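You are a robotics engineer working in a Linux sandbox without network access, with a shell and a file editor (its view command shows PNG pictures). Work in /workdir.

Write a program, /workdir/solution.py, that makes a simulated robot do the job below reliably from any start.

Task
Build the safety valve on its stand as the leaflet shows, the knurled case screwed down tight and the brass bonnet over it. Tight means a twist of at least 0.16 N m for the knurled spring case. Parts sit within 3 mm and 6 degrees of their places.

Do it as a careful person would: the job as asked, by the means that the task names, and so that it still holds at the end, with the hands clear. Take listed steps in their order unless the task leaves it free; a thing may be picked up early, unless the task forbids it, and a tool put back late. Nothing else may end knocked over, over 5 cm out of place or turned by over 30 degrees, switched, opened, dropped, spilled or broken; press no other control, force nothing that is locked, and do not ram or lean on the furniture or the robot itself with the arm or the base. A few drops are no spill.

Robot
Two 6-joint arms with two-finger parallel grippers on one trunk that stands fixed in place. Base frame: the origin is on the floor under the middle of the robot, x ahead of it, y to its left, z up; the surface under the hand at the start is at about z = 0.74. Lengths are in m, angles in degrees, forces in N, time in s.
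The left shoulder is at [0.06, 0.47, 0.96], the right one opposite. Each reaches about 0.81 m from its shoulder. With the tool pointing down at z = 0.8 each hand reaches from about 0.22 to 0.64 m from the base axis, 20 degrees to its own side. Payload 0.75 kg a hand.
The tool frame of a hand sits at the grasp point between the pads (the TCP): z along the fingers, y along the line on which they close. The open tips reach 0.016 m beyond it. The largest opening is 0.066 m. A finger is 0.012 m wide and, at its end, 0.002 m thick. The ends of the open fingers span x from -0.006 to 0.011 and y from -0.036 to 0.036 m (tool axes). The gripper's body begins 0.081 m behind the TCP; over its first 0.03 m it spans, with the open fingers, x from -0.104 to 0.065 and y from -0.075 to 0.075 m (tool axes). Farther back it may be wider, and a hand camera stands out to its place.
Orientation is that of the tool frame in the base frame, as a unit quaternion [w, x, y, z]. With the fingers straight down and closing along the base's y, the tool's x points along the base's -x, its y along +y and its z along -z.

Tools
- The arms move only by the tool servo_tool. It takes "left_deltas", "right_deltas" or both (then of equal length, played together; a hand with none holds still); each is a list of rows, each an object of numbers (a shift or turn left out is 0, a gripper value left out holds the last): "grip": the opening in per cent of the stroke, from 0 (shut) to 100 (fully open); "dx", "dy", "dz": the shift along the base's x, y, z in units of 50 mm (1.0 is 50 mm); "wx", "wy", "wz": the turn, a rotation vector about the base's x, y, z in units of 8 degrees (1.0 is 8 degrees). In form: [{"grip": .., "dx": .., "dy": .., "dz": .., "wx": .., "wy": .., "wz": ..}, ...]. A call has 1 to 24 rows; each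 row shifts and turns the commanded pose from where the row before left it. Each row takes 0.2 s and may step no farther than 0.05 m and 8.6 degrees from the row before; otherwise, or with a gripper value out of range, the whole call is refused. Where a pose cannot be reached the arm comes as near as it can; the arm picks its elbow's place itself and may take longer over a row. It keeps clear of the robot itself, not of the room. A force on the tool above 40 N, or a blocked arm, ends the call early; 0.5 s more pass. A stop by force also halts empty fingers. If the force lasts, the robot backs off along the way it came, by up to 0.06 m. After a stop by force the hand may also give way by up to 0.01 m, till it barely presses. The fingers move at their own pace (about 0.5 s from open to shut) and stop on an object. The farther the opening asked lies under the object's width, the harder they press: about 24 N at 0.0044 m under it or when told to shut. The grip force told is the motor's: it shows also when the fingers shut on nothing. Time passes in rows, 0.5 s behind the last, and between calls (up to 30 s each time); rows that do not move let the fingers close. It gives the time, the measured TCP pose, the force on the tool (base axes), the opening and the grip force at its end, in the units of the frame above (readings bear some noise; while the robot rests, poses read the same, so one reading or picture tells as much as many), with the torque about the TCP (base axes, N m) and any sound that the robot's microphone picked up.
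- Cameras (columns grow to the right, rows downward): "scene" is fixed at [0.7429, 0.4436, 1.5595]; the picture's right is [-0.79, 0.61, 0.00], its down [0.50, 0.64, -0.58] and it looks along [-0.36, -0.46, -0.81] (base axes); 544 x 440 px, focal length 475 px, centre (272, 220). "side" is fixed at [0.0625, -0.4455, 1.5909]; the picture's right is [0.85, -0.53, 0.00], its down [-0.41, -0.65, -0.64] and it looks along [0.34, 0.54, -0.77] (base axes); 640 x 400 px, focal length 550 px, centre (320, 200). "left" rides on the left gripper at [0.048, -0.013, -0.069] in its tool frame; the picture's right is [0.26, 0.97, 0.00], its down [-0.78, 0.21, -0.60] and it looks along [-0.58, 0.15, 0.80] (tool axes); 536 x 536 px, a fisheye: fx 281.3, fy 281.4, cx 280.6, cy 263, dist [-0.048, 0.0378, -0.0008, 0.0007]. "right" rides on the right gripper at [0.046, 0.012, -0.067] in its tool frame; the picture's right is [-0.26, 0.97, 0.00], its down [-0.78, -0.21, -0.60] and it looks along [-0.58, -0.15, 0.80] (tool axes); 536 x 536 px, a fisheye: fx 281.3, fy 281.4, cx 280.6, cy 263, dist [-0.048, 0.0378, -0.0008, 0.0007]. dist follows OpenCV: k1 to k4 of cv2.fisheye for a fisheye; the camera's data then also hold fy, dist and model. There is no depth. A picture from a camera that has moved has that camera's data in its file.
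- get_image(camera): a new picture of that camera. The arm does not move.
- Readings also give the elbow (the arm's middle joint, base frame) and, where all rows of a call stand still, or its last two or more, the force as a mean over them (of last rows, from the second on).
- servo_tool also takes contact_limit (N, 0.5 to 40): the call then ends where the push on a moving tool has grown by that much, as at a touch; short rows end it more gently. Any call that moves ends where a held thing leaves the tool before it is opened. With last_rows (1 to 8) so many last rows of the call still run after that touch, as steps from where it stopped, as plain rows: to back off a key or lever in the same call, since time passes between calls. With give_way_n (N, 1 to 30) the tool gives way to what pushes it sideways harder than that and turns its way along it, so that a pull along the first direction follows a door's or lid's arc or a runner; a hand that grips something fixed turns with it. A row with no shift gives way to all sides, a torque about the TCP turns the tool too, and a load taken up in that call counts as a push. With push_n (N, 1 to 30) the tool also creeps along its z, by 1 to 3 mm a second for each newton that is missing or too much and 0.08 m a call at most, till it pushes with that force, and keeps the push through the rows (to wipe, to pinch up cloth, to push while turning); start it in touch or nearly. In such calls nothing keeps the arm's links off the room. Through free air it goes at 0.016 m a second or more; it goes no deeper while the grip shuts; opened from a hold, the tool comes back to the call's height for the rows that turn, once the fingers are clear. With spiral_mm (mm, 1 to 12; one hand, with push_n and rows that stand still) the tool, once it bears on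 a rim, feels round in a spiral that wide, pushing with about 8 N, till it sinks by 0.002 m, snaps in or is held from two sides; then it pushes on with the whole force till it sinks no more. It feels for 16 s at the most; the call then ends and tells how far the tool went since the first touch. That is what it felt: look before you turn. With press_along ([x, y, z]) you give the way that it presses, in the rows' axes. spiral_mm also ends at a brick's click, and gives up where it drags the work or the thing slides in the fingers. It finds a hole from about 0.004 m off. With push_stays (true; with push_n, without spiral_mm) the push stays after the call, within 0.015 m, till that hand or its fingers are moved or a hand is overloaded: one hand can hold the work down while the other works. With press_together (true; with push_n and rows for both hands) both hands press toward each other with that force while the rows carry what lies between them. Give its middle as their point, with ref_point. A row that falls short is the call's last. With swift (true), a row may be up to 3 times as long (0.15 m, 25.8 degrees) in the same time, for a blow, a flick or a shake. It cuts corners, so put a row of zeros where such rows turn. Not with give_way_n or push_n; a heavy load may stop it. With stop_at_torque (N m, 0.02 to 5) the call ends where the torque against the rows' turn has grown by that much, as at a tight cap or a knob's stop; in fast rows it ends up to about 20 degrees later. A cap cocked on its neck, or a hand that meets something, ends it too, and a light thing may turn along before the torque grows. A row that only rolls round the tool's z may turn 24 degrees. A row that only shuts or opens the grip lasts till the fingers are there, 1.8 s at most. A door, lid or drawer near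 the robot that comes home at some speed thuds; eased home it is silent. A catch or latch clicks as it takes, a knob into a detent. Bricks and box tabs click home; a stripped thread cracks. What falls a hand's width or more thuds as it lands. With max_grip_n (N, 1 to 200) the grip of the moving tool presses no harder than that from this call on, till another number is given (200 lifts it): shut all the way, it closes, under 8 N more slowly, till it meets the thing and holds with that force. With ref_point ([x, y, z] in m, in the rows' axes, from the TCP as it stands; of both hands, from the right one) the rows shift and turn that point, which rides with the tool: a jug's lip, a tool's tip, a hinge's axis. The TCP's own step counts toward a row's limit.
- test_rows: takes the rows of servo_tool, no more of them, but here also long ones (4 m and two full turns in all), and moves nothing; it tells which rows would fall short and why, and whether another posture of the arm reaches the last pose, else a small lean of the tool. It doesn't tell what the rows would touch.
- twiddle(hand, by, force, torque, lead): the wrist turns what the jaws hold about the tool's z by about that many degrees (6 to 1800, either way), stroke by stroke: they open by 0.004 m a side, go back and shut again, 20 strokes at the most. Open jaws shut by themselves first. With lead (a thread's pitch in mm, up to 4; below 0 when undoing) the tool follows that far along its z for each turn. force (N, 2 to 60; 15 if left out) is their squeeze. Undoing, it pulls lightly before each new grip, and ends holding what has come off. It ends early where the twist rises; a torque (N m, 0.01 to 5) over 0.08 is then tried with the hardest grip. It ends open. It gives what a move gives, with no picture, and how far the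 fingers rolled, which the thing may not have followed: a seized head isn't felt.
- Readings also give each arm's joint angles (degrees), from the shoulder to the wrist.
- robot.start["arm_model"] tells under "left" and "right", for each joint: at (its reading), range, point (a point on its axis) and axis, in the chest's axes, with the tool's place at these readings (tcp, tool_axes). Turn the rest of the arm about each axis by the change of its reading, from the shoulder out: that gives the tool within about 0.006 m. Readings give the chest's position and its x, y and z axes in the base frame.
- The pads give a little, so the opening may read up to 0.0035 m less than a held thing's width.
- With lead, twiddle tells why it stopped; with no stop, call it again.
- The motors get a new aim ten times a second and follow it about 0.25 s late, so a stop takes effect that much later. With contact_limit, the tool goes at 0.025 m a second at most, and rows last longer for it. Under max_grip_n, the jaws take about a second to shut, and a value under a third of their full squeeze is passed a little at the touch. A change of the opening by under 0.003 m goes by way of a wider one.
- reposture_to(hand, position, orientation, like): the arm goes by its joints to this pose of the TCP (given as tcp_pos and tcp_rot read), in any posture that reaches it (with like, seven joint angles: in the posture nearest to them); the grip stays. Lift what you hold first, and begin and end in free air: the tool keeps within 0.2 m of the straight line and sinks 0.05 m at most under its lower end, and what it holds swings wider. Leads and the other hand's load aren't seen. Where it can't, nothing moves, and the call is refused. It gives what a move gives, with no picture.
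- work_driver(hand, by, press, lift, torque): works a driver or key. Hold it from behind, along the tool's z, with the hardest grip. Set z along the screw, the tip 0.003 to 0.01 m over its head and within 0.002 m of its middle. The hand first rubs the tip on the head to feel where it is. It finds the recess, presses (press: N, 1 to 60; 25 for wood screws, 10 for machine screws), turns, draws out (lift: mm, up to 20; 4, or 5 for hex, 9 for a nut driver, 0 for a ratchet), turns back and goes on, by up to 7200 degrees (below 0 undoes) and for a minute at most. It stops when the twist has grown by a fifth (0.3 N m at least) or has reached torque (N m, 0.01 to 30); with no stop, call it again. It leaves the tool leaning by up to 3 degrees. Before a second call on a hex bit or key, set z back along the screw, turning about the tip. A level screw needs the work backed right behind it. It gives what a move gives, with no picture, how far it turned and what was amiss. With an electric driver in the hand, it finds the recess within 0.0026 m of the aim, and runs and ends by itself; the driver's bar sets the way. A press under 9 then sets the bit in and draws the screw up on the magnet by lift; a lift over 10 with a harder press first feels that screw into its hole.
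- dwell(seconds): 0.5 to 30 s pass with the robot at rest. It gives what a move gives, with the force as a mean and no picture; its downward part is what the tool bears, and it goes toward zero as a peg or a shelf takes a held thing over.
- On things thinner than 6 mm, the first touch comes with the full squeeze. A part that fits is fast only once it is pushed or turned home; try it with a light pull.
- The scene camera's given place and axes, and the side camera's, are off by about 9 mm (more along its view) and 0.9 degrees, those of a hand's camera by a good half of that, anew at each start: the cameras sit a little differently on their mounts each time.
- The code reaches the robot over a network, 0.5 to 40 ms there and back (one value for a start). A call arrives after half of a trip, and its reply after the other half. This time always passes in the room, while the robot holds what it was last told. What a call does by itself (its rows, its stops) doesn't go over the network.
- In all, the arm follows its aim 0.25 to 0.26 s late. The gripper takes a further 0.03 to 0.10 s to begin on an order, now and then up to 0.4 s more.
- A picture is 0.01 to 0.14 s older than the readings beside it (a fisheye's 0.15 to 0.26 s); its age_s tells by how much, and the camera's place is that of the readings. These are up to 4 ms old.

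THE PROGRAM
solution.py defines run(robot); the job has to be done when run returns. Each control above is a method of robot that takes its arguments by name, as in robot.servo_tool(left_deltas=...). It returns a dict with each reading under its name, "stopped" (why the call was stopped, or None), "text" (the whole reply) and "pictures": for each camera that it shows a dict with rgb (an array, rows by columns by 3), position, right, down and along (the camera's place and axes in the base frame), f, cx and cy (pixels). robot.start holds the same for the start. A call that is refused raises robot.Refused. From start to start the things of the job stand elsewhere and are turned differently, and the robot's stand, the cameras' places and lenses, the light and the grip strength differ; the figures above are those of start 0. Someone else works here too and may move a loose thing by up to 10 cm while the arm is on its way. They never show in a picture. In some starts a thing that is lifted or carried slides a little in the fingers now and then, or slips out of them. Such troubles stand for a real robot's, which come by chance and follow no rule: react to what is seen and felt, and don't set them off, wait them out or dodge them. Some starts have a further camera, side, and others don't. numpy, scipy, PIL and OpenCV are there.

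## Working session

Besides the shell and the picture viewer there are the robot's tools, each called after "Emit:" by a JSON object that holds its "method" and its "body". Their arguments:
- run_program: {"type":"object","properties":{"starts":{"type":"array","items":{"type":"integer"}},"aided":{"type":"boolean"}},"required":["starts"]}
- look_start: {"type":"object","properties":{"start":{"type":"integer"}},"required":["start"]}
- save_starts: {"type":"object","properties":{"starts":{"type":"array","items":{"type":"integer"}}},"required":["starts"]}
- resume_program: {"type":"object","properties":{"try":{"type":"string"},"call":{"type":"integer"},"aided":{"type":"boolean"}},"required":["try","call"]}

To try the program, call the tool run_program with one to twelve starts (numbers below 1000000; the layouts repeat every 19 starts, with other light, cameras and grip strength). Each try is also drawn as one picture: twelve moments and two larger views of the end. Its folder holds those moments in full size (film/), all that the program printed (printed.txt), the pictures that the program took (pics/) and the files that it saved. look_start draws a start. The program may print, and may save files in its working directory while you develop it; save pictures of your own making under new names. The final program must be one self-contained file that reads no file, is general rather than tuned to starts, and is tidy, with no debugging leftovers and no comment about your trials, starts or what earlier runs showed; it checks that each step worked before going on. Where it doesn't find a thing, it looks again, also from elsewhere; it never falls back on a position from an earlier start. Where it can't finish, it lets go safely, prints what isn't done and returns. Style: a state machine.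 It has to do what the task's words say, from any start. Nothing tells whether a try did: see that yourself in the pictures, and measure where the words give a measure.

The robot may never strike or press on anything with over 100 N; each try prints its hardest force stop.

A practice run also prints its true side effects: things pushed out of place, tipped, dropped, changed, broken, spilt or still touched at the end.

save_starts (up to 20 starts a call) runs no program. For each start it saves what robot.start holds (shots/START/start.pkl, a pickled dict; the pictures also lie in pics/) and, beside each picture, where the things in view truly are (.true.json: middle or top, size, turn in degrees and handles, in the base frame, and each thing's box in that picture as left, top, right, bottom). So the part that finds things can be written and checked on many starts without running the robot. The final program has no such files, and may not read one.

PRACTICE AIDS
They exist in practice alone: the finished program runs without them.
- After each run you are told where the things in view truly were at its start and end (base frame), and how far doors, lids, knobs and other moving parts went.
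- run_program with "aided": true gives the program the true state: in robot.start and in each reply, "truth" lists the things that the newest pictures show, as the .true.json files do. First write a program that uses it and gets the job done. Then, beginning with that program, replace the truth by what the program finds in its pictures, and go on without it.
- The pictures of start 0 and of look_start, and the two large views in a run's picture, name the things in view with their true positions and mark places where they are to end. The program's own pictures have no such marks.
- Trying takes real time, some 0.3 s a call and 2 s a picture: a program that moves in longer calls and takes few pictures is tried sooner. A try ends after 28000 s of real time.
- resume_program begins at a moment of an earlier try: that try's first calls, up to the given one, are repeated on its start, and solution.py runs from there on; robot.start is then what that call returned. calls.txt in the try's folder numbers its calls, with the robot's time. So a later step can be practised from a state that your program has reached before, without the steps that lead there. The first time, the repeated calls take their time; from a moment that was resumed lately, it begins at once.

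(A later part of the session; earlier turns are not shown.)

View /workdir/tmp/a.png

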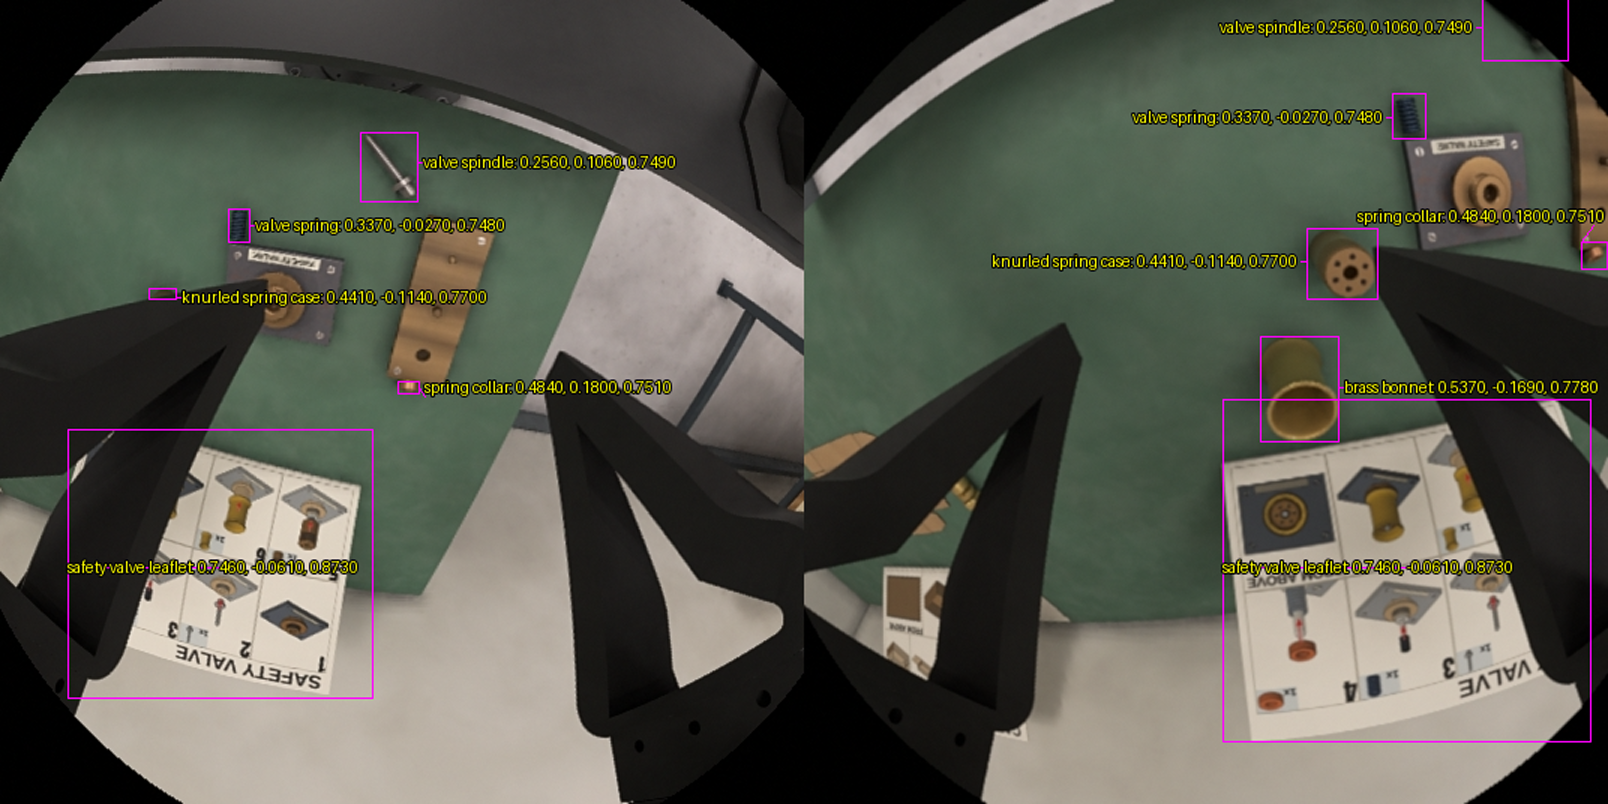

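View /workdir/tmp/b.png

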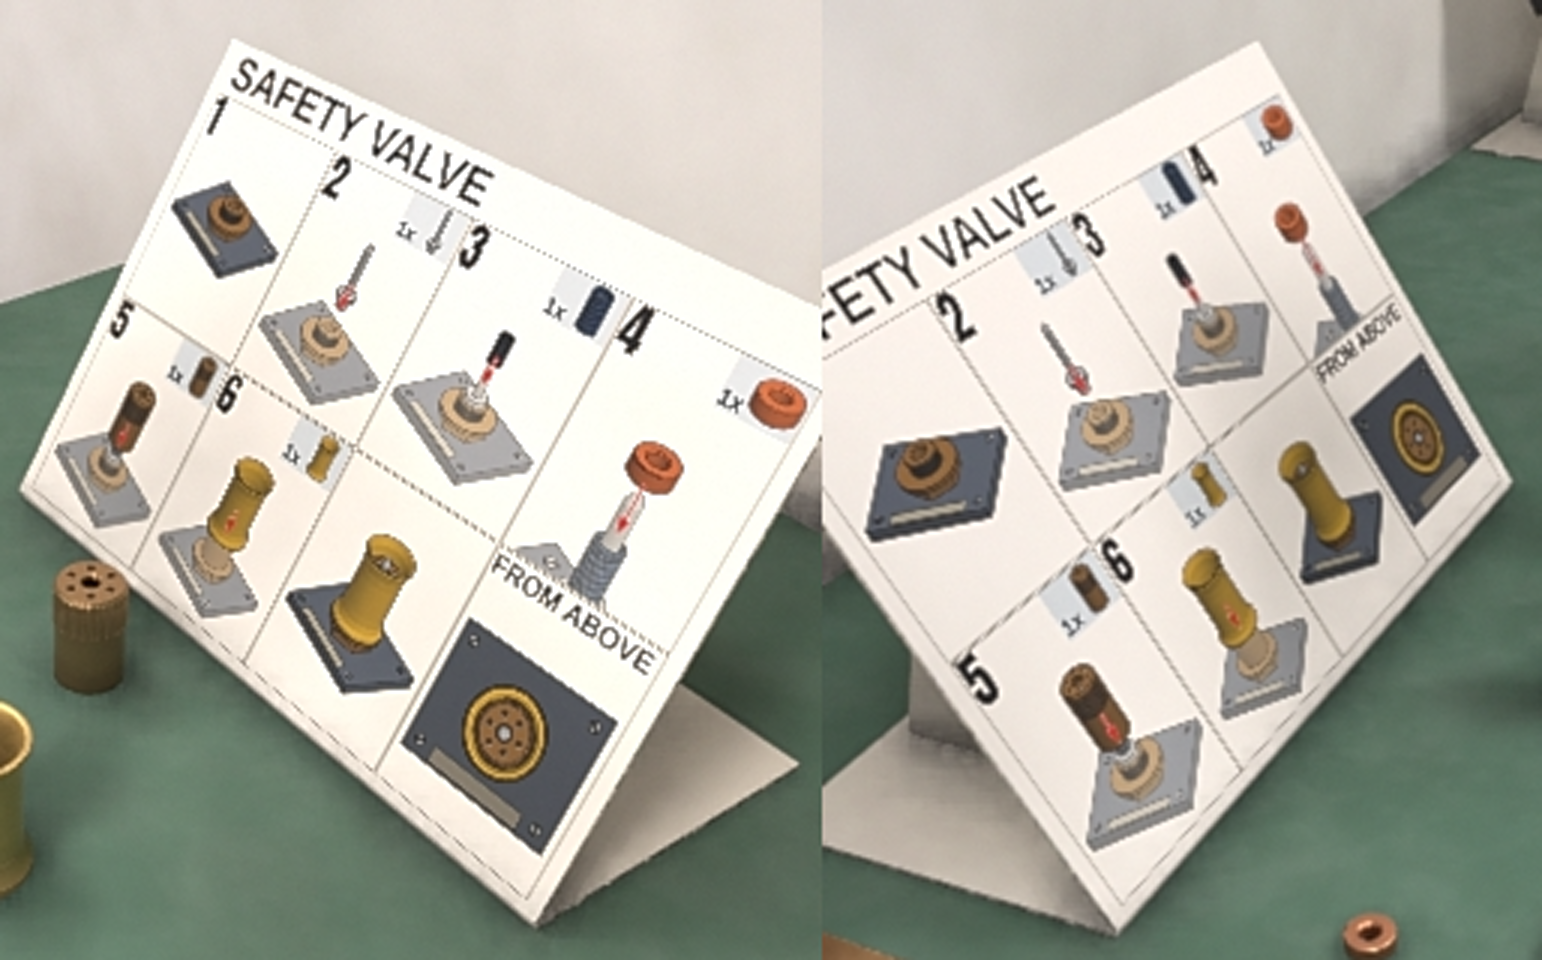

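```bash
cd /workdir; cat > solution.py <<'E'
import numpy as np, time, pickle
from scipy.spatial.transform import Rotation as Rot
def R_of(q): return Rot.from_quat([q[1],q[2],q[3],q[0]]).as_matrix()
DOWN=np.array([[-1,0,0],[0,1,0],[0,0,-1.]])
def run(robot):
    st={'r':robot.start}
    log=[]
    print([m for m in dir(robot) if not m.startswith('_')])
    def move(h,p,R,grip=None):
        r=st['r']
        p0=np.array(r[h+'_tcp_pos']);R0=R_of(r[h+'_tcp_rot'])
        d=np.array(p)-p0; w=Rot.from_matrix(R@R0.T).as_rotvec(degrees=True)
        n=int(max(1,np.ceil(np.linalg.norm(d)/0.03),np.ceil(np.linalg.norm(w)/7)))
        row=dict(dx=d[0]/n/.05,dy=d[1]/n/.05,dz=d[2]/n/.05,wx=w[0]/n/8,wy=w[1]/n/8,wz=w[2]/n/8)
        if grip is not None: row['grip']=grip
        t=time.time()
        r=robot.servo_tool(**{h+'_deltas':[row]*n})
        st['r']=r
        print('move',h,np.round(p,4),'->',r[h+'_tcp_pos'],np.round(np.array(r[h+'_tcp_pos'])-p,4),np.round(Rot.from_matrix(R_of(r[h+'_tcp_rot'])@R.T).as_rotvec(degrees=True),2),r[h+'_wrist_force'],r['stopped'],list(r['pictures']),r['t'],round(time.time()-t,2))
        return r
    def pic(c):
        t=time.time()
        r=robot.get_image(camera=c)
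        print('pic',c,round(time.time()-t,2),list(r.keys()))
        log.append(r)
        return r
    r=move('left',[0.40,0.08,0.92],DOWN)
    print(r['text']); print(r.keys())
    r=pic('left'); print(r['text']); print(r.get('truth'))
    for i in range(3):
        r=robot.servo_tool(left_deltas=[{}]); st['r']=r; print(r['left_tcp_pos'],r['left_tcp_rot'],r['left_wrist_force'])
    for i in range(8):
        r=robot.servo_tool(left_deltas=[{'dx':0.02}]); st['r']=r; print(r['left_tcp_pos'],r['left_tcp_rot'],r['left_wrist_force'],r['t'])
    for i in range(8):
        r=robot.servo_tool(left_deltas=[{'dx':-0.02}]); st['r']=r; print(r['left_tcp_pos'],r['left_tcp_rot'],r['left_wrist_force'],r['t'])
    move('left',[0.44,0.075,0.86],DOWN); pic('left')
    move('left',[0.44,0.075,0.82],DOWN); pic('left')
    move('left',[0.44,0.075,0.80],DOWN); pic('left')
    move('left',[0.41,0.0,0.81],DOWN); pic('left')
    move('left',[0.41,0.0,0.87],DOWN); 
    move('left',[0.35,0.1,0.87],DOWN); pic('left')
    move('left',[0.35,0.1,0.84],DOWN); pic('left')
    move('left',[0.42,0.2,0.82],DOWN); pic('left')
    for g in [70,40,20,0]:
        r=robot.servo_tool(left_deltas=[{'grip':g}]); print(r['left_gripper_width'],r['left_gripper_force'],r['t']); pic('left')
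    move('right',[0.36,-0.146,0.86],DOWN); pic('right')
    move('right',[0.5,-0.13,0.86],DOWN); pic('right')
    print(robot.test_rows(left_deltas=[{'dx':3,'dy':-8}])['text'])
    pickle.dump(log,open('log.pkl','wb'))
E
```

```text
(no output)
```

Emit:
{"method": "run_program", "body": {"starts": [0], "aided": true}}

```text
start 0: the program ran to its end; ended at 32 s after 49 calls; force stops 0; side effects: none; picture: runs/003_start0/film.png
truly, at the start (base frame, m): valve spindle middle [0.304, 0.101, 0.776], turned 124.0 degrees; valve spring middle [0.43, -0.001, 0.755], turned 18.0 degrees; spring collar middle [0.372, -0.002, 0.744], turned -132.0 degrees; brass bonnet middle [0.536, -0.124, 0.778], turned -58.0 degrees; knurled spring case middle [0.316, -0.146, 0.77], turned 35.0 degrees
truly, at the end (base frame, m): valve spindle middle [0.304, 0.101, 0.776], turned 124.0 degrees; valve spring middle [0.43, -0.001, 0.755], turned 18.0 degrees; spring collar middle [0.372, -0.002, 0.744], turned -132.0 degrees; brass bonnet middle [0.536, -0.124, 0.778], turned -58.0 degrees; knurled spring case middle [0.316, -0.146, 0.77], turned 35.0 degrees; safety valve leaflet middle [0.816, 0.033, 0.873], turned -95.0 degrees
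, 0.9138] [-0.004, -0.001, 1.0, 0.003] [3.3, -2.8, -0.1] 15.5
move left [0.44  0.075 0.86 ] -> [0.433, 0.0751, 0.8651] [-0.007   0.0001  0.0051] [-0.23 -0.11  0.  ] [-3.1, 3.2, -0.5] None [] 16.6 1.23
pic left 1.2 ['stopped', 'text', 'taken', 'truth', 'pictures']
move left [0.44  0.075 0.82 ] -> [0.4412, 0.0702, 0.8259] [ 0.0012 -0.0048  0.0059] [-0.69 -0.69 -0.11] [0.5, -0.3, 0.5] None [] 17.6 0.59
pic left 1.22 ['stopped', 'text', 'taken', 'truth', 'pictures']
move left [0.44  0.075 0.8  ] -> [0.4399, 0.0767, 0.7981] [-0.0001  0.0017 -0.0019] [-0.11  0.   -0.11] [-0.8, 0.5, 1.3] None [] 18.6 0.66
pic left 1.25 ['stopped', 'text', 'taken', 'truth', 'pictures']
move left [0.41 0.   0.81] -> [0.4118, 0.0065, 0.804] [ 0.0018  0.0065 -0.006 ] [ 0.69  0.46 -0.34] [-3.1, 3.5, 0.3] None [] 19.7 0.81
pic left 1.16 ['stopped', 'text', 'taken', 'truth', 'pictures']
move left [0.41 0.   0.87] -> [0.4134, -0.0006, 0.8657] [ 0.0034 -0.0006 -0.0043] [0.46 0.34 0.23] [-2.9, 4.1, -0.7] None [] 20.9 0.78
move left [0.35 0.1  0.87] -> [0.347, 0.0923, 0.8727] [-0.003  -0.0077  0.0027] [-0.11 -0.34  0.34] [2.4, -3.8, 0.0] None [] 22.3 1.44
pic left 1.28 ['stopped', 'text', 'taken', 'truth', 'pictures']
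move left [0.35 0.1  0.84] -> [0.3504, 0.1008, 0.8514] [0.0004 0.0008 0.0114] [-0.92 -0.8  -0.23] [0.6, -0.9, 1.0] None [] 23.2 0.62
pic left 1.25 ['stopped', 'text', 'taken', 'truth', 'pictures']
move left [0.42 0.2  0.82] -> [0.4209, 0.1991, 0.8203] [ 0.0009 -0.0009  0.0003] [-0.34  0.11  0.34] [-0.4, -1.5, 0.8] None [] 24.8 1.05
pic left 1.24 ['stopped', 'text', 'taken', 'truth', 'pictures']
0.0465 0.1 25.8
pic left 1.2 ['stopped', 'text', 'taken', 'truth', 'pictures']
0.0259 0.0 26.8
pic left 1.34 ['stopped', 'text', 'taken', 'truth', 'pictures']
0.0129 0.1 27.8
pic left 1.14 ['stopped', 'text', 'taken', 'truth', 'pictures']
0.0 19.4 28.8
pic left 1.13 ['stopped', 'text', 'taken', 'truth', 'pictures']
move right [ 0.36  -0.146  0.86 ] -> [0.36, -0.1504, 0.8653] [ 0.     -0.0044  0.0053] [ 0.23 -0.23  0.34] [-0.4, 0.5, 0.6] None [] 30.7 1.11
pic right 1.25 ['stopped', 'text', 'taken', 'truth', 'pictures']
move right [ 0.5  -0.13  0.86] -> [0.495, -0.1298, 0.8514] [-0.005   0.0002 -0.0086] [-0.23  0.46 -0.34] [-3.6, -2.9, -0.1] None [] 32.3 0.99
pic right 1.5 ['stopped', 'text', 'taken', 'truth', 'pictures']
left hand would fall short: row 1 (row 1: joint 2 at its end (1 is at the shoulder); short by 0.255 m and 0.0 degrees; no clear posture reaches the last pose from here)
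```

```bash
cd /workdir; ls runs/003_start0 runs/003_start0/*/; head -c 5000 runs/003_start0/printed.txt; head -20 runs/003_start0/calls.txt
```

```text
runs/003_start0:
calls.txt
film
film.png
log.pkl
pics
printed.txt
solution.py

runs/003_start0/film/:
00_0s.png
01_5s.png
02_5s.png
03_10s.png
04_15s.png
05_15s.png
06_21s.png
07_21s.png
08_27s.png
09_32s.png
10_32s.png
11_32s.png

runs/003_start0/pics/:
000_left.json
000_left.png
000_right.json
000_right.png
000_scene.json
000_scene.png
000_side.json
000_side.png
002_left.json
002_left.png
026_left.json
026_left.png
028_left.json
028_left.png
030_left.json
030_left.png
032_left.json
032_left.png
036_left.json
036_left.png
038_left.json
038_left.png
040_left.json
040_left.png
042_left.json
042_left.png
045_left.json
045_left.png
047_left.json
047_left.png
049_left.json
049_left.png
051_right.json
051_right.png
054_right.json
054_right.png
['Refused', 'start']
move left [0.4  0.08 0.92] -> [0.3936, 0.0815, 0.9186] [-0.0064  0.0015 -0.0014] [0.23 0.34 0.23] [-3.6, 3.8, -0.8] None [] 1.4 1.02
t: 1.4
left_tcp_pos: [0.3936, 0.0815, 0.9186]
left_tcp_rot: [-0.003, -0.002, 1.0, 0.002]
left_wrist_force: [-3.6, 3.8, -0.8]
left_moment: [0.06, 0.05, 0.04]
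left_gripper_width: 0.0663
left_gripper_force: 0.1
left_joint angles: [49.3, 34.4, 0.0, 66.2, 0.2, 79.8, 49.4]
left_elbow: [0.1998, 0.3045, 1.1738]
right_tcp_pos: [0.3618, -0.2087, 1.0529]
right_tcp_rot: [-0.007, -0.003, 1.0, -0.007]
right_wrist_force: [0.0, 0.0, 0.2]
right_moment: [-0.02, 0.05, -0.01]
right_gripper_width: 0.0659
right_gripper_force: 0.0
right_joint angles: [40.9, 8.5, 0.0, 80.7, 0.0, 92.0, 40.5]
right_elbow: [0.1387, -0.4034, 1.2508]
left joints allow a turn about the tool's z of: [220.0, -120.0]
chest position: [-0.0001, -0.0, 0.96]
chest axes: [[1.0, 0.0, 0.0], [0.0, 1.0, 0.0], [0.0, 0.0, 1.0]]
dict_keys(['stopped', 'text', 't', 'left_tcp_pos', 'left_tcp_rot', 'left_wrist_force', 'left_moment', 'left_gripper_width', 'left_gripper_force', 'left_joint angles', 'left_elbow', 'right_tcp_pos', 'right_tcp_rot', 'right_wrist_force', 'right_moment', 'right_gripper_width', 'right_gripper_force', 'right_joint angles', 'right_elbow', "left joints allow a turn about the tool's z of", 'chest position', 'chest axes', 'truth', 'pictures'])
pic left 1.4 ['stopped', 'text', 'taken', 'truth', 'pictures']
taken
[{'name': 'valve spindle', 'centre': [0.304, 0.101, 0.776], 'size': [0.024, 0.024, 0.072], 'yaw': 124.0, 'tilt': 0, 'foot_top_z': [0.74, 0.812]}, {'name': 'valve spring', 'centre': [0.43, -0.001, 0.755], 'size': [0.017, 0.017, 0.03], 'yaw': 18.0, 'tilt': 0, 'foot_top_z': [0.74, 0.77]}, {'name': 'spring collar', 'centre': [0.372, -0.002, 0.744], 'size': [0.023, 0.023, 0.009], 'yaw': -132.0, 'tilt': 0, 'foot_top_z': [0.74, 0.749]}, {'name': 'brass bonnet', 'centre': [0.536, -0.124, 0.778], 'size': [0.058, 0.058, 0.077], 'yaw': -58.0, 'tilt': 0, 'foot_top_z': [0.74, 0.817]}, {'name': 'knurled spring case', 'centre': [0.316, -0.146, 0.77], 'size': [0.04, 0.04, 0.061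], 'yaw': 35.0, 'tilt': 0, 'foot_top_z': [0.74, 0.801]}, {'name': 'safety valve leaflet', 'centre': [0.816, 0.033, 0.873], 'size': [0.42, 0.193, 0.265], 'yaw': -95.0, 'tilt': 0, 'foot_top_z': [0.74, 1.005]}]
[0.3942, 0.0811, 0.9188] [-0.003, -0.002, 1.0, 0.002] [-2.6, 3.6, -0.4]
[0.3944, 0.081, 0.9189] [-0.003, -0.001, 1.0, 0.001] [-2.7, 3.3, -0.8]
[0.3945, 0.081, 0.9189] [-0.003, -0.001, 1.0, 0.001] [-2.2, 2.3, -1.0]
[0.3957, 0.0804, 0.9187] [-0.002, -0.001, 1.0, 0.001] [-3.2, 4.0, 0.0] 4.4
[0.3959, 0.0804, 0.9187] [-0.002, -0.001, 1.0, 0.0] [-4.1, 2.7, -0.9] 5.1
[0.3972, 0.0803, 0.9195] [-0.002, -0.001, 1.0, 0.001] [-2.9, 4.2, -0.1] 5.8
[0.398, 0.0807, 0.919] [-0.002, -0.001, 1.0, 0.001] [-3.1, 3.6, -0.8] 6.6
[0.3995, 0.0802, 0.92] [-0.002, -0.001, 1.0, 0.001] [-3.1, 3.8, -0.8] 7.3
[0.4001, 0.0804, 0.9196] [-0.002, -0.001, 1.0, 0.0] [-3.7, 3.4, -0.4] 8.1
[0.402, 0.0799, 0.9197] [-0.002, -0.001, 1.0, 0.0] [-3.6, 3.7, -1.2] 8.8
[0.403, 0.0801, 0.9194] [-0.002, -0.001, 1.0, 0.0] [-2.9, 3.8, -0.4] 9.5
[0.4031, 0.08, 0.9195] [-0.002, -0.001, 1.0, 0.0] [-2.2, 2.1, -0.6] 10.3
[0.4032, 0.08, 0.9195] [-0.002, -0.001, 1.0, 0.0] [-2.1, 2.3, -0.2] 11.0
[0.4036, 0.0796, 0.9195] [-0.001, -0.001, 1.0, -0.001] [0.7, -1.3, 0.4] 11.8
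[0.4037, 0.0795, 0.9194] [0.0, -0.001, 1.0, -0.002] [1.6, -2.6, 1.0] 12.5
[0.4034, 0.0801, 0.9183] [-0.001, -0.001, 1.0, -0.001] [2.4, -2.7, 0.4] 13.2
[0.4031, 0.0803, 0.9172] [-0.002, -0.001, 1.0, 0.0] [2.8, -1.3, -0.1] 14.0
[0.4021, 0.0815, 0.9146] [-0.004, -0.001, 1.0, 0.002] [2.5, -2.6, 0.7] 14.7
[0.4016, 0.0818, 0.9138] [-0.004, -0.001, 1.0, 0.003] [3.3, -2.8, -0.1] 15.5
move left [0.44  0.075 0.86 ] -> [0.433, 0.0751, 0.8651] [-0.007   0.0001  0.0051] [-0.23 -0.11  0.  ] [-3.1, 3.2, -0.5] None [] 16.6 1.23
pic left 1.2 ['stopped', 'text', 'taken', 'truth', 'pictures']
move left [0.44  0.075 0.82 ] -> [0.4412, 0.0702, 0.8259] [ 0.0012 -0.0048  0.0059] [-0.69 -0.69 -0.11] [0.5, -0.3, 0.5] None [] 17.6 0.59
pic left 1.22 ['stopped', 'text', 'taken', 'truth', 'pictures']
move left [0.44  0.075 0.8  ] -> [0.4399, 0.0767, 0.7981] [-0.0001  0.0017 -0.0019] [-0.11  0.   -0.11] [-0.8, 0.5, 1.3] None [] 18.6 0.66
pic left 1.25 ['stopped', 'text', 'taken', 'truth', 'pictures']
move left [0.41 0.   0.81] -> [0.4118, 0.0065, 0.804] [ 0.0018  0.0065 -0.006 ] [ 0.69  0.46 -0.34] [-3.1, 3.5, 0.3] None [] 19.7 0.81
pic left 1.16 ['stopped', 'text', 'taken', 'truth', 'pictures']
move left [0.41 0.   0.87] -> [0.4134, -0.0006, 0.8657] [ 0.0034 -0.0006 -0.0043] [0.46 0.34 0.23] [-2.9, 4.1, -0.7] None [] 20.9 0.78
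move left [0.35 0.1  0.87] -> [0.347, 0.0923, 0.8727] [-0.003  -0.0077  0.0027] [-0.11 -0.34  0.34] [2.4, -3.8, 0.0] None [] 22.3 1.44
pic left 1.28 ['stopped', 'text', 'taken', 'truth', 'pictures']
move left [0.35 0.1  0.84] -> [0.3504, 0.1008, 0.8514] [0.0004 0.0008 0.0114] [-0.92 -0.8  -0.23] [0.6, -0.9, 1.0] None [] 23.2 0.61 1.4 s servo_tool
2 1.4 s get_image
3 2.1 s servo_tool
4 2.9 s servo_tool
5 3.6 s servo_tool
6 4.4 s servo_tool
7 5.1 s servo_tool
8 5.8 s servo_tool
9 6.6 s servo_tool
10 7.3 s servo_tool
11 8.1 s servo_tool
12 8.8 s servo_tool
13 9.5 s servo_tool
14 10.3 s servo_tool
15 11.0 s servo_tool
16 11.8 s servo_tool
17 12.5 s servo_tool
18 13.2 s servo_tool
19 14.0 s servo_tool
20 14.7 s servo_tool
```

View /workdir/runs/003_start0/film.png

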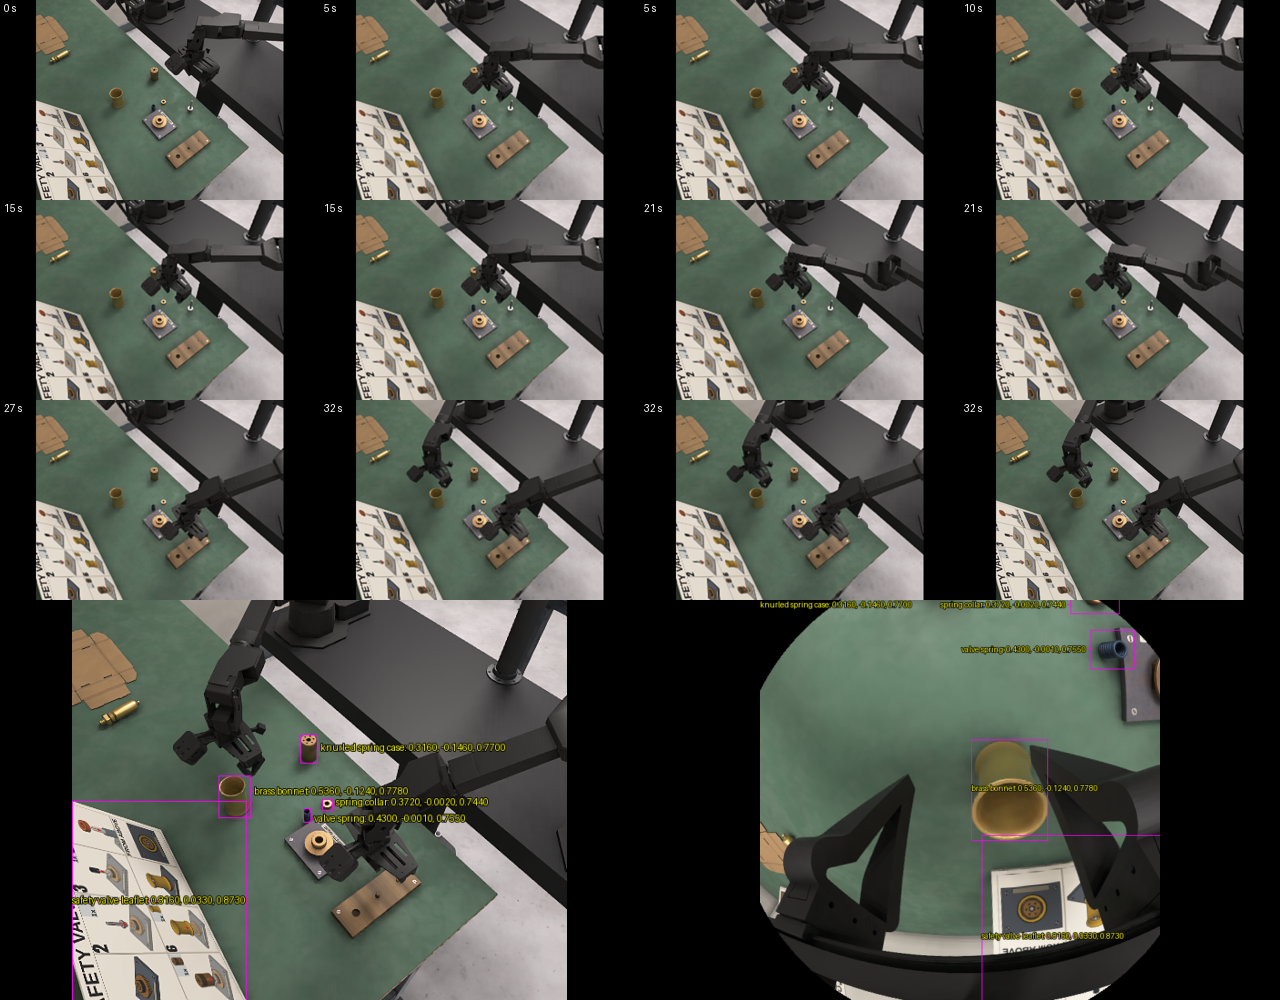

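```bash
cd /workdir; cat > tmp/mont.py <<'E'
import sys,cv2,numpy as np
# usage: mont.py out cols scale [crop=x0,y0,x1,y1] files...
out=sys.argv[1];cols=int(sys.argv[2]);sc=float(sys.argv[3]);fs=sys.argv[4:]
crop=None
if fs[0].startswith('crop='):
    crop=[int(v) for v in fs[0][5:].split(',')];fs=fs[1:]
ims=[]
for f in fs:
    im=cv2.imread(f)
    if crop: im=im[crop[1]:crop[3],crop[0]:crop[2]]
    im=cv2.resize(im,None,fx=sc,fy=sc,interpolation=cv2.INTER_CUBIC if sc>1 else cv2.INTER_AREA)
    cv2.putText(im,f.split('/')[-1][:-4],(3,14),0,.5,(0,255,255),1)
    ims.append(im)
H=max(i.shape[0] for i in ims);W=max(i.shape[1] for i in ims)
rows=(len(ims)+cols-1)//cols
o=np.zeros((rows*H,cols*W,3),np.uint8)
for k,i in enumerate(ims): o[k//cols*H:k//cols*H+i.shape[0],k%cols*W:k%cols*W+i.shape[1]]=i
cv2.imwrite(out,o)
E
P=runs/003_start0/pics; python3 tmp/mont.py tmp/a.png 3 1 $P/{026,030,032,038,040,049}_left.png;  python3 tmp/mont.py tmp/b.png 3 1 $P/{042,045,047,036}_left.png $P/{051,054}_right.png
```

```text
(no output)
```

View /workdir/tmp/a.png

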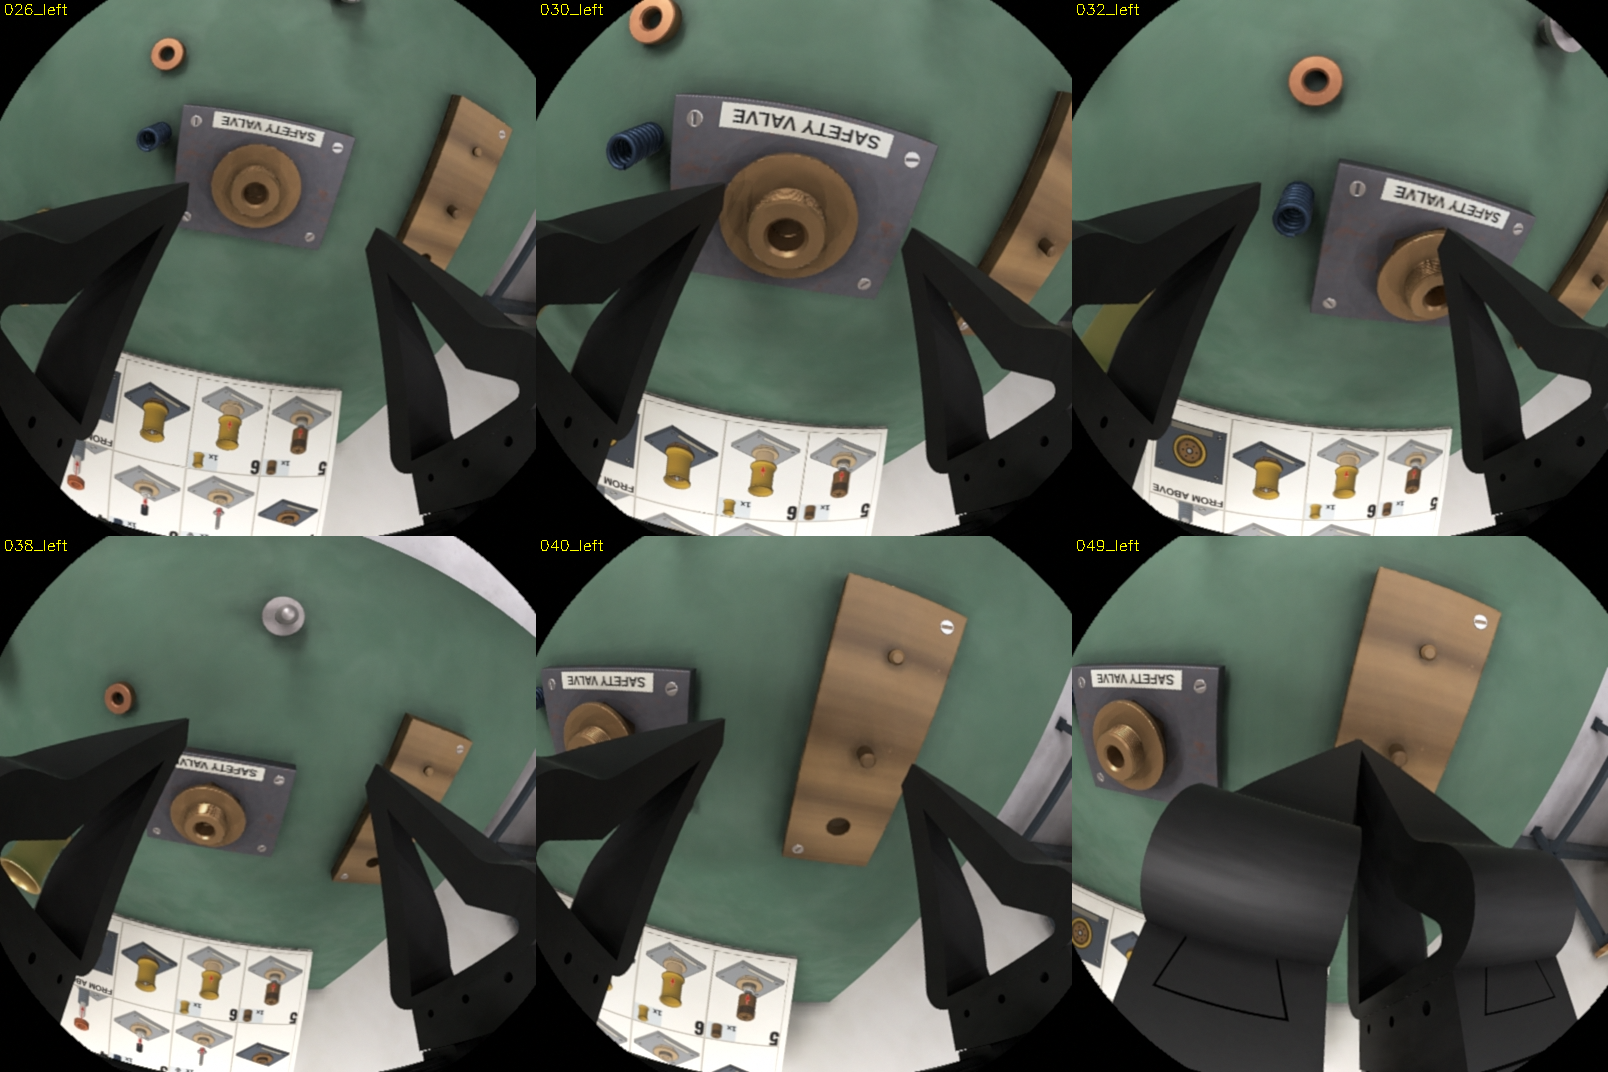

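View /workdir/tmp/b.png

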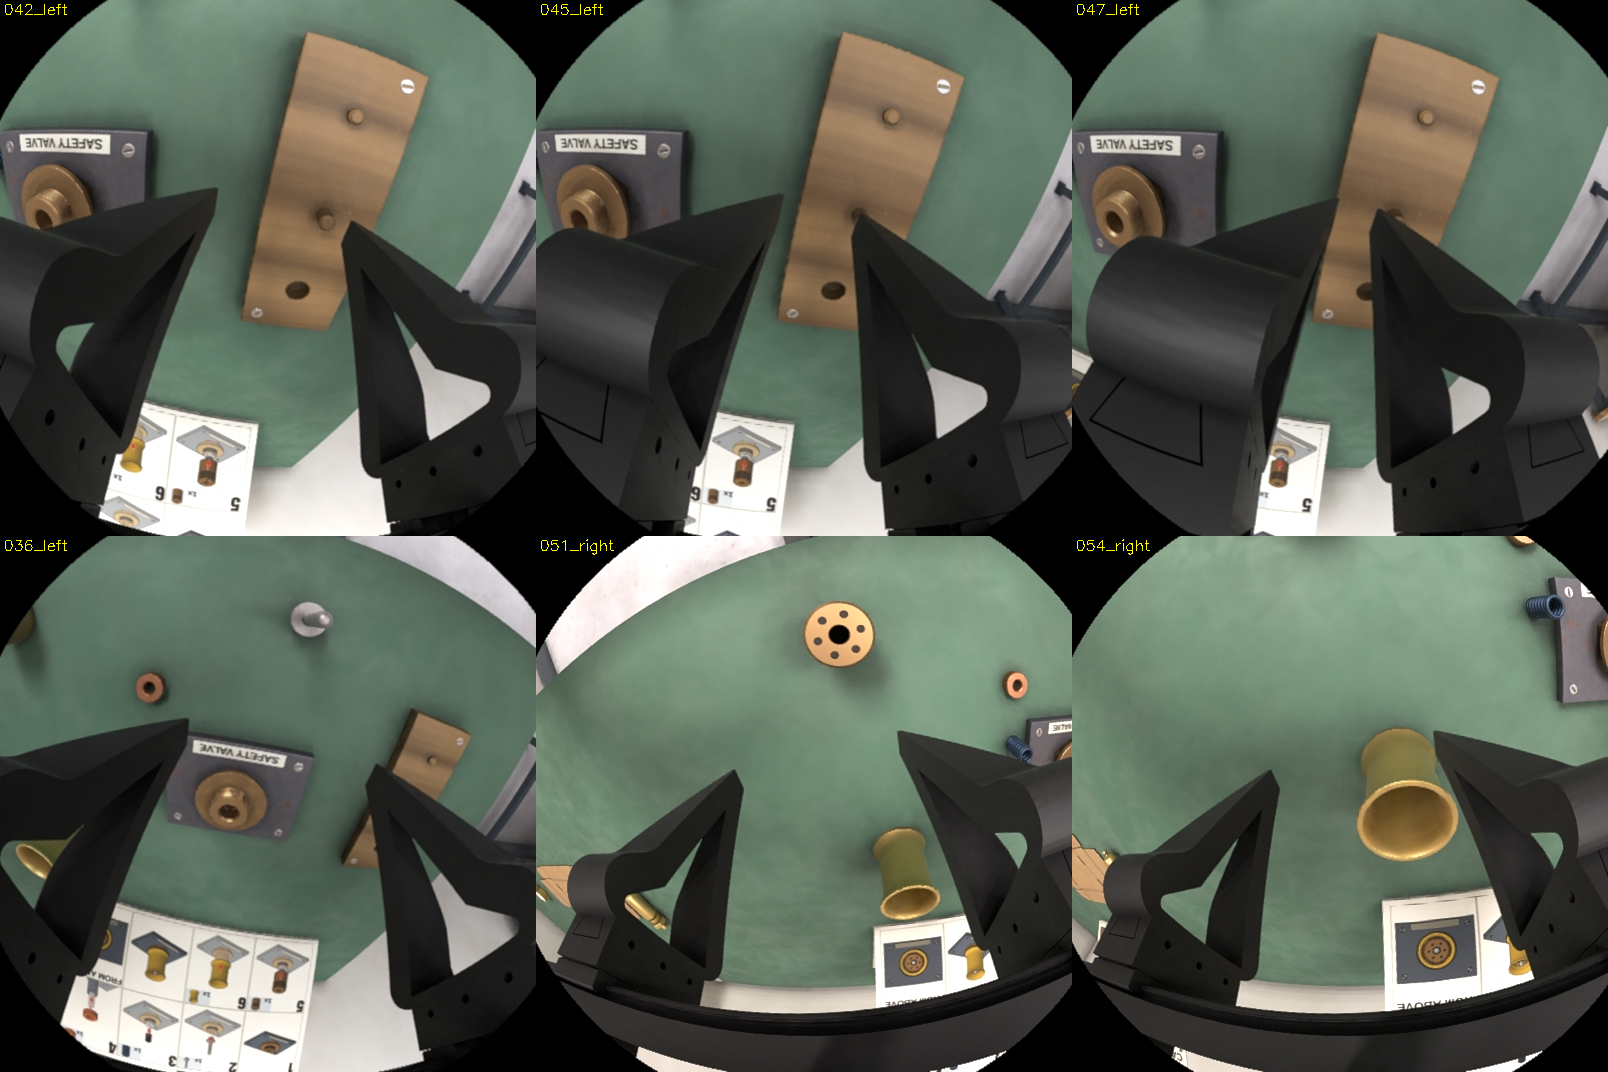

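```bash
cd /workdir; cat > tmp/k.py <<'E'
import pickle, numpy as np, cv2
from scipy.spatial.transform import Rotation as Rot
np.set_printoptions(precision=4,suppress=True,linewidth=160)
for s in [0,1,7,13,17]:
    d=pickle.load(open(f'shots/{s}/start.pkl','rb'))
    for h in ['left','right']:
        m=d['arm_model'][h]
        P=np.array(m['point']);A=np.array(m['axis']);q=np.radians(m['at']);tcp=np.array(m['tcp']);T=np.array(m['tool_axes']).T
        # bring to zero
        for j in range(6,-1,-1):
            if j==2: continue
            R=Rot.from_rotvec(-A[j]/np.linalg.norm(A[j])*q[j]).as_matrix()
            P[j+1:]=(P[j+1:]-P[j])@R.T+P[j];A[j+1:]=A[j+1:]@R.T;tcp=R@(tcp-P[j])+P[j];T=R@T
        if s==0: print(h,P,A,sep='\n')
        print(s,h,P[3],P[5],tcp,T.ravel())
        p=d['pictures'][h];qq=d[h+'_tcp_rot'];R=Rot.from_quat(qq[1:]+qq[:1]).as_matrix()
        print('    cam',R.T@(p['position']-d[h+'_tcp_pos']),R.T@p['right'],R.T@p['along'],p['f'],p['fy'],p['cx'],p['cy'],p['dist'],p['rgb'].shape)
for s in range(19):
    d=pickle.load(open(f'shots/{s}/start.pkl','rb'))
    ims=[]
    for c in ['scene','side']:
        p=d['pictures'][c]
        X,Y=np.meshgrid(np.arange(0.15,0.7,.002),np.arange(-.35,.35,.002),indexing='ij')
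        W=np.stack([X,Y,X*0+.75],-1)-p['position']
        z=W@p['along'];u=W@p['right']/z*p['f']+p['cx'];v=W@p['down']/z*p['f']+p['cy']
        im=cv2.remap(p['rgb'],u.astype('f4'),v.astype('f4'),1)
        ims.append(im)
    im=ims[1].copy()
    for sy in (.47,-.47): cv2.circle(im,(int((sy+.35)/.002),int((.06-.15)/.002)),int(.59/.002),(255,255,0),1)
    cv2.imwrite(f'tmp/o{s:02d}.png',im[...,::-1])
E
python3 tmp/k.py; python3 tmp/mont.py tmp/a.png 5 0.9 tmp/o??.png
```

```text
left
[[ 0.06    0.47   -0.048 ]
 [ 0.06    0.47    0.    ]
 [ 0.06    0.47    0.    ]
 [ 0.1196  0.47    0.3001]
 [ 0.1195  0.47    0.5   ]
 [ 0.1196  0.47    0.6001]
 [ 0.1196  0.47    0.7048]]
[[ 0.      0.     -1.    ]
 [-0.      1.      0.    ]
 [ 0.      0.      0.    ]
 [-0.      1.      0.    ]
 [ 0.0001 -0.     -1.    ]
 [ 0.      1.     -0.    ]
 [ 0.0001  0.     -1.    ]]
0 left [0.1196 0.47   0.3001] [0.1196 0.47   0.6001] [0.1195 0.47   0.7999] [ 1.      0.0007 -0.0009 -0.0008  1.     -0.      0.001   0.0001  1.    ]
    cam [ 0.0479 -0.0134 -0.0683] [0.2571 0.9663 0.0002] [-0.578   0.1536  0.8015] 281.3 281.4 280.6 263.0 [-0.048   0.0378 -0.0008  0.0007] (536, 536, 3)
right
[[ 0.06   -0.47   -0.0481]
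 [ 0.06   -0.47    0.    ]
 [ 0.06   -0.47    0.    ]
 [ 0.1195 -0.47    0.3   ]
 [ 0.1196 -0.47    0.5   ]
 [ 0.1196 -0.47    0.6   ]
 [ 0.1195 -0.4699  0.7047]]
[[ 0.      0.      1.    ]
 [-0.0001  1.      0.    ]
 [ 0.      0.      0.    ]
 [-0.0001  1.      0.    ]
 [ 0.     -0.0001  1.    ]
 [-0.0002  1.      0.    ]
 [-0.0001 -0.      1.    ]]
0 right [ 0.1195 -0.47    0.3   ] [ 0.1196 -0.47    0.6   ] [ 0.1194 -0.47    0.7997] [ 1.     -0.0009 -0.0008  0.0009  1.     -0.      0.0009  0.      1.    ]
    cam [ 0.0462  0.0129 -0.0665] [-0.2562  0.9667 -0.0009] [-0.578  -0.1525  0.8015] 281.3 281.4 280.6 263.0 [-0.048   0.0378 -0.0008  0.0007] (536, 536, 3)
1 left [0.1196 0.47   0.3   ] [0.1195 0.4699 0.6   ] [0.1194 0.47   0.7997] [ 1.      0.0007 -0.0008 -0.0008  1.     -0.      0.0009  0.      1.    ]
    cam [ 0.0474 -0.0123 -0.0684] [0.2569 0.9664 0.0004] [-0.576   0.1528  0.803 ] 281.3 281.4 280.6 263.0 [-0.048   0.0378 -0.0008  0.0007] (536, 536, 3)
1 right [ 0.1196 -0.47    0.3   ] [ 0.1196 -0.4701  0.5999] [ 0.1195 -0.47    0.7997] [ 1.     -0.0008 -0.0008  0.0007  1.     -0.      0.0008  0.      1.    ]
    cam [ 0.0485  0.0125 -0.0684] [-0.2551  0.9669  0.0011] [-0.5763 -0.153   0.8027] 281.3 281.4 280.6 263.0 [-0.048   0.0378 -0.0008  0.0007] (536, 536, 3)
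7 left [0.1195 0.4699 0.3   ] [0.1195 0.47   0.6   ] [0.1194 0.47   0.7998] [ 1.      0.0008 -0.0009 -0.0009  1.     -0.0001  0.0009  0.      1.    ]
    cam [ 0.0483 -0.0119 -0.0685] [ 0.2569  0.9664 -0.0015] [-0.5768  0.1546  0.8021] 281.3 281.4 280.6 263.0 [-0.048   0.0378 -0.0008  0.0007] (536, 536, 3)
7 right [ 0.1196 -0.47    0.3   ] [ 0.1196 -0.47    0.6   ] [ 0.1195 -0.4699  0.7998] [ 1.     -0.0007 -0.0008  0.0007  1.     -0.0001  0.0008  0.0001  1.    ]
    cam [ 0.0475  0.0119 -0.0687] [-0.2569  0.9665 -0.0003] [-0.5766 -0.153   0.8026] 281.3 281.4 280.6 263.0 [-0.048   0.0378 -0.0008  0.0007] (536, 536, 3)
13 left [0.1195 0.47   0.3   ] [0.1196 0.47   0.6   ] [0.1196 0.47   0.7997] [ 1.      0.001  -0.0006 -0.001   1.      0.      0.0006  0.      1.    ]
    cam [ 0.0473 -0.0116 -0.0683] [ 0.2549  0.967  -0.0008] [-0.5764  0.1525  0.8028] 281.3 281.4 280.6 263.0 [-0.048   0.0378 -0.0008  0.0007] (536, 536, 3)
13 right [ 0.1195 -0.47    0.3   ] [ 0.1196 -0.47    0.6   ] [ 0.1195 -0.47    0.7997] [ 1.     -0.0009 -0.0008  0.0009  1.      0.0001  0.0007 -0.      1.    ]
    cam [ 0.0484  0.0121 -0.0684] [-0.2576  0.9662 -0.0017] [-0.5752 -0.1521  0.8038] 281.3 281.4 280.6 263.0 [-0.048   0.0378 -0.0008  0.0007] (536, 536, 3)
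17 left [0.1195 0.47   0.3   ] [0.1196 0.47   0.6   ] [0.1195 0.4699 0.7998] [ 1.      0.0008 -0.0007 -0.0008  1.0001  0.0001  0.0007 -0.      1.    ]
    cam [ 0.0474 -0.0123 -0.0686] [ 0.2565  0.9665 -0.0019] [-0.5766  0.1546  0.8022] 281.3 281.4 280.6 263.0 [-0.048   0.0378 -0.0008  0.0007] (536, 536, 3)
17 right [ 0.1195 -0.47    0.3   ] [ 0.1195 -0.47    0.6001] [ 0.1194 -0.47    0.7998] [ 1.     -0.0008 -0.0008  0.0008  1.     -0.0001  0.0008  0.0001  1.    ]
    cam [ 0.0482  0.0123 -0.0685] [-0.2561  0.9666 -0.0011] [-0.5772 -0.152   0.8023] 281.3 281.4 280.6 263.0 [-0.048   0.0378 -0.0008  0.0007] (536, 536, 3)
```

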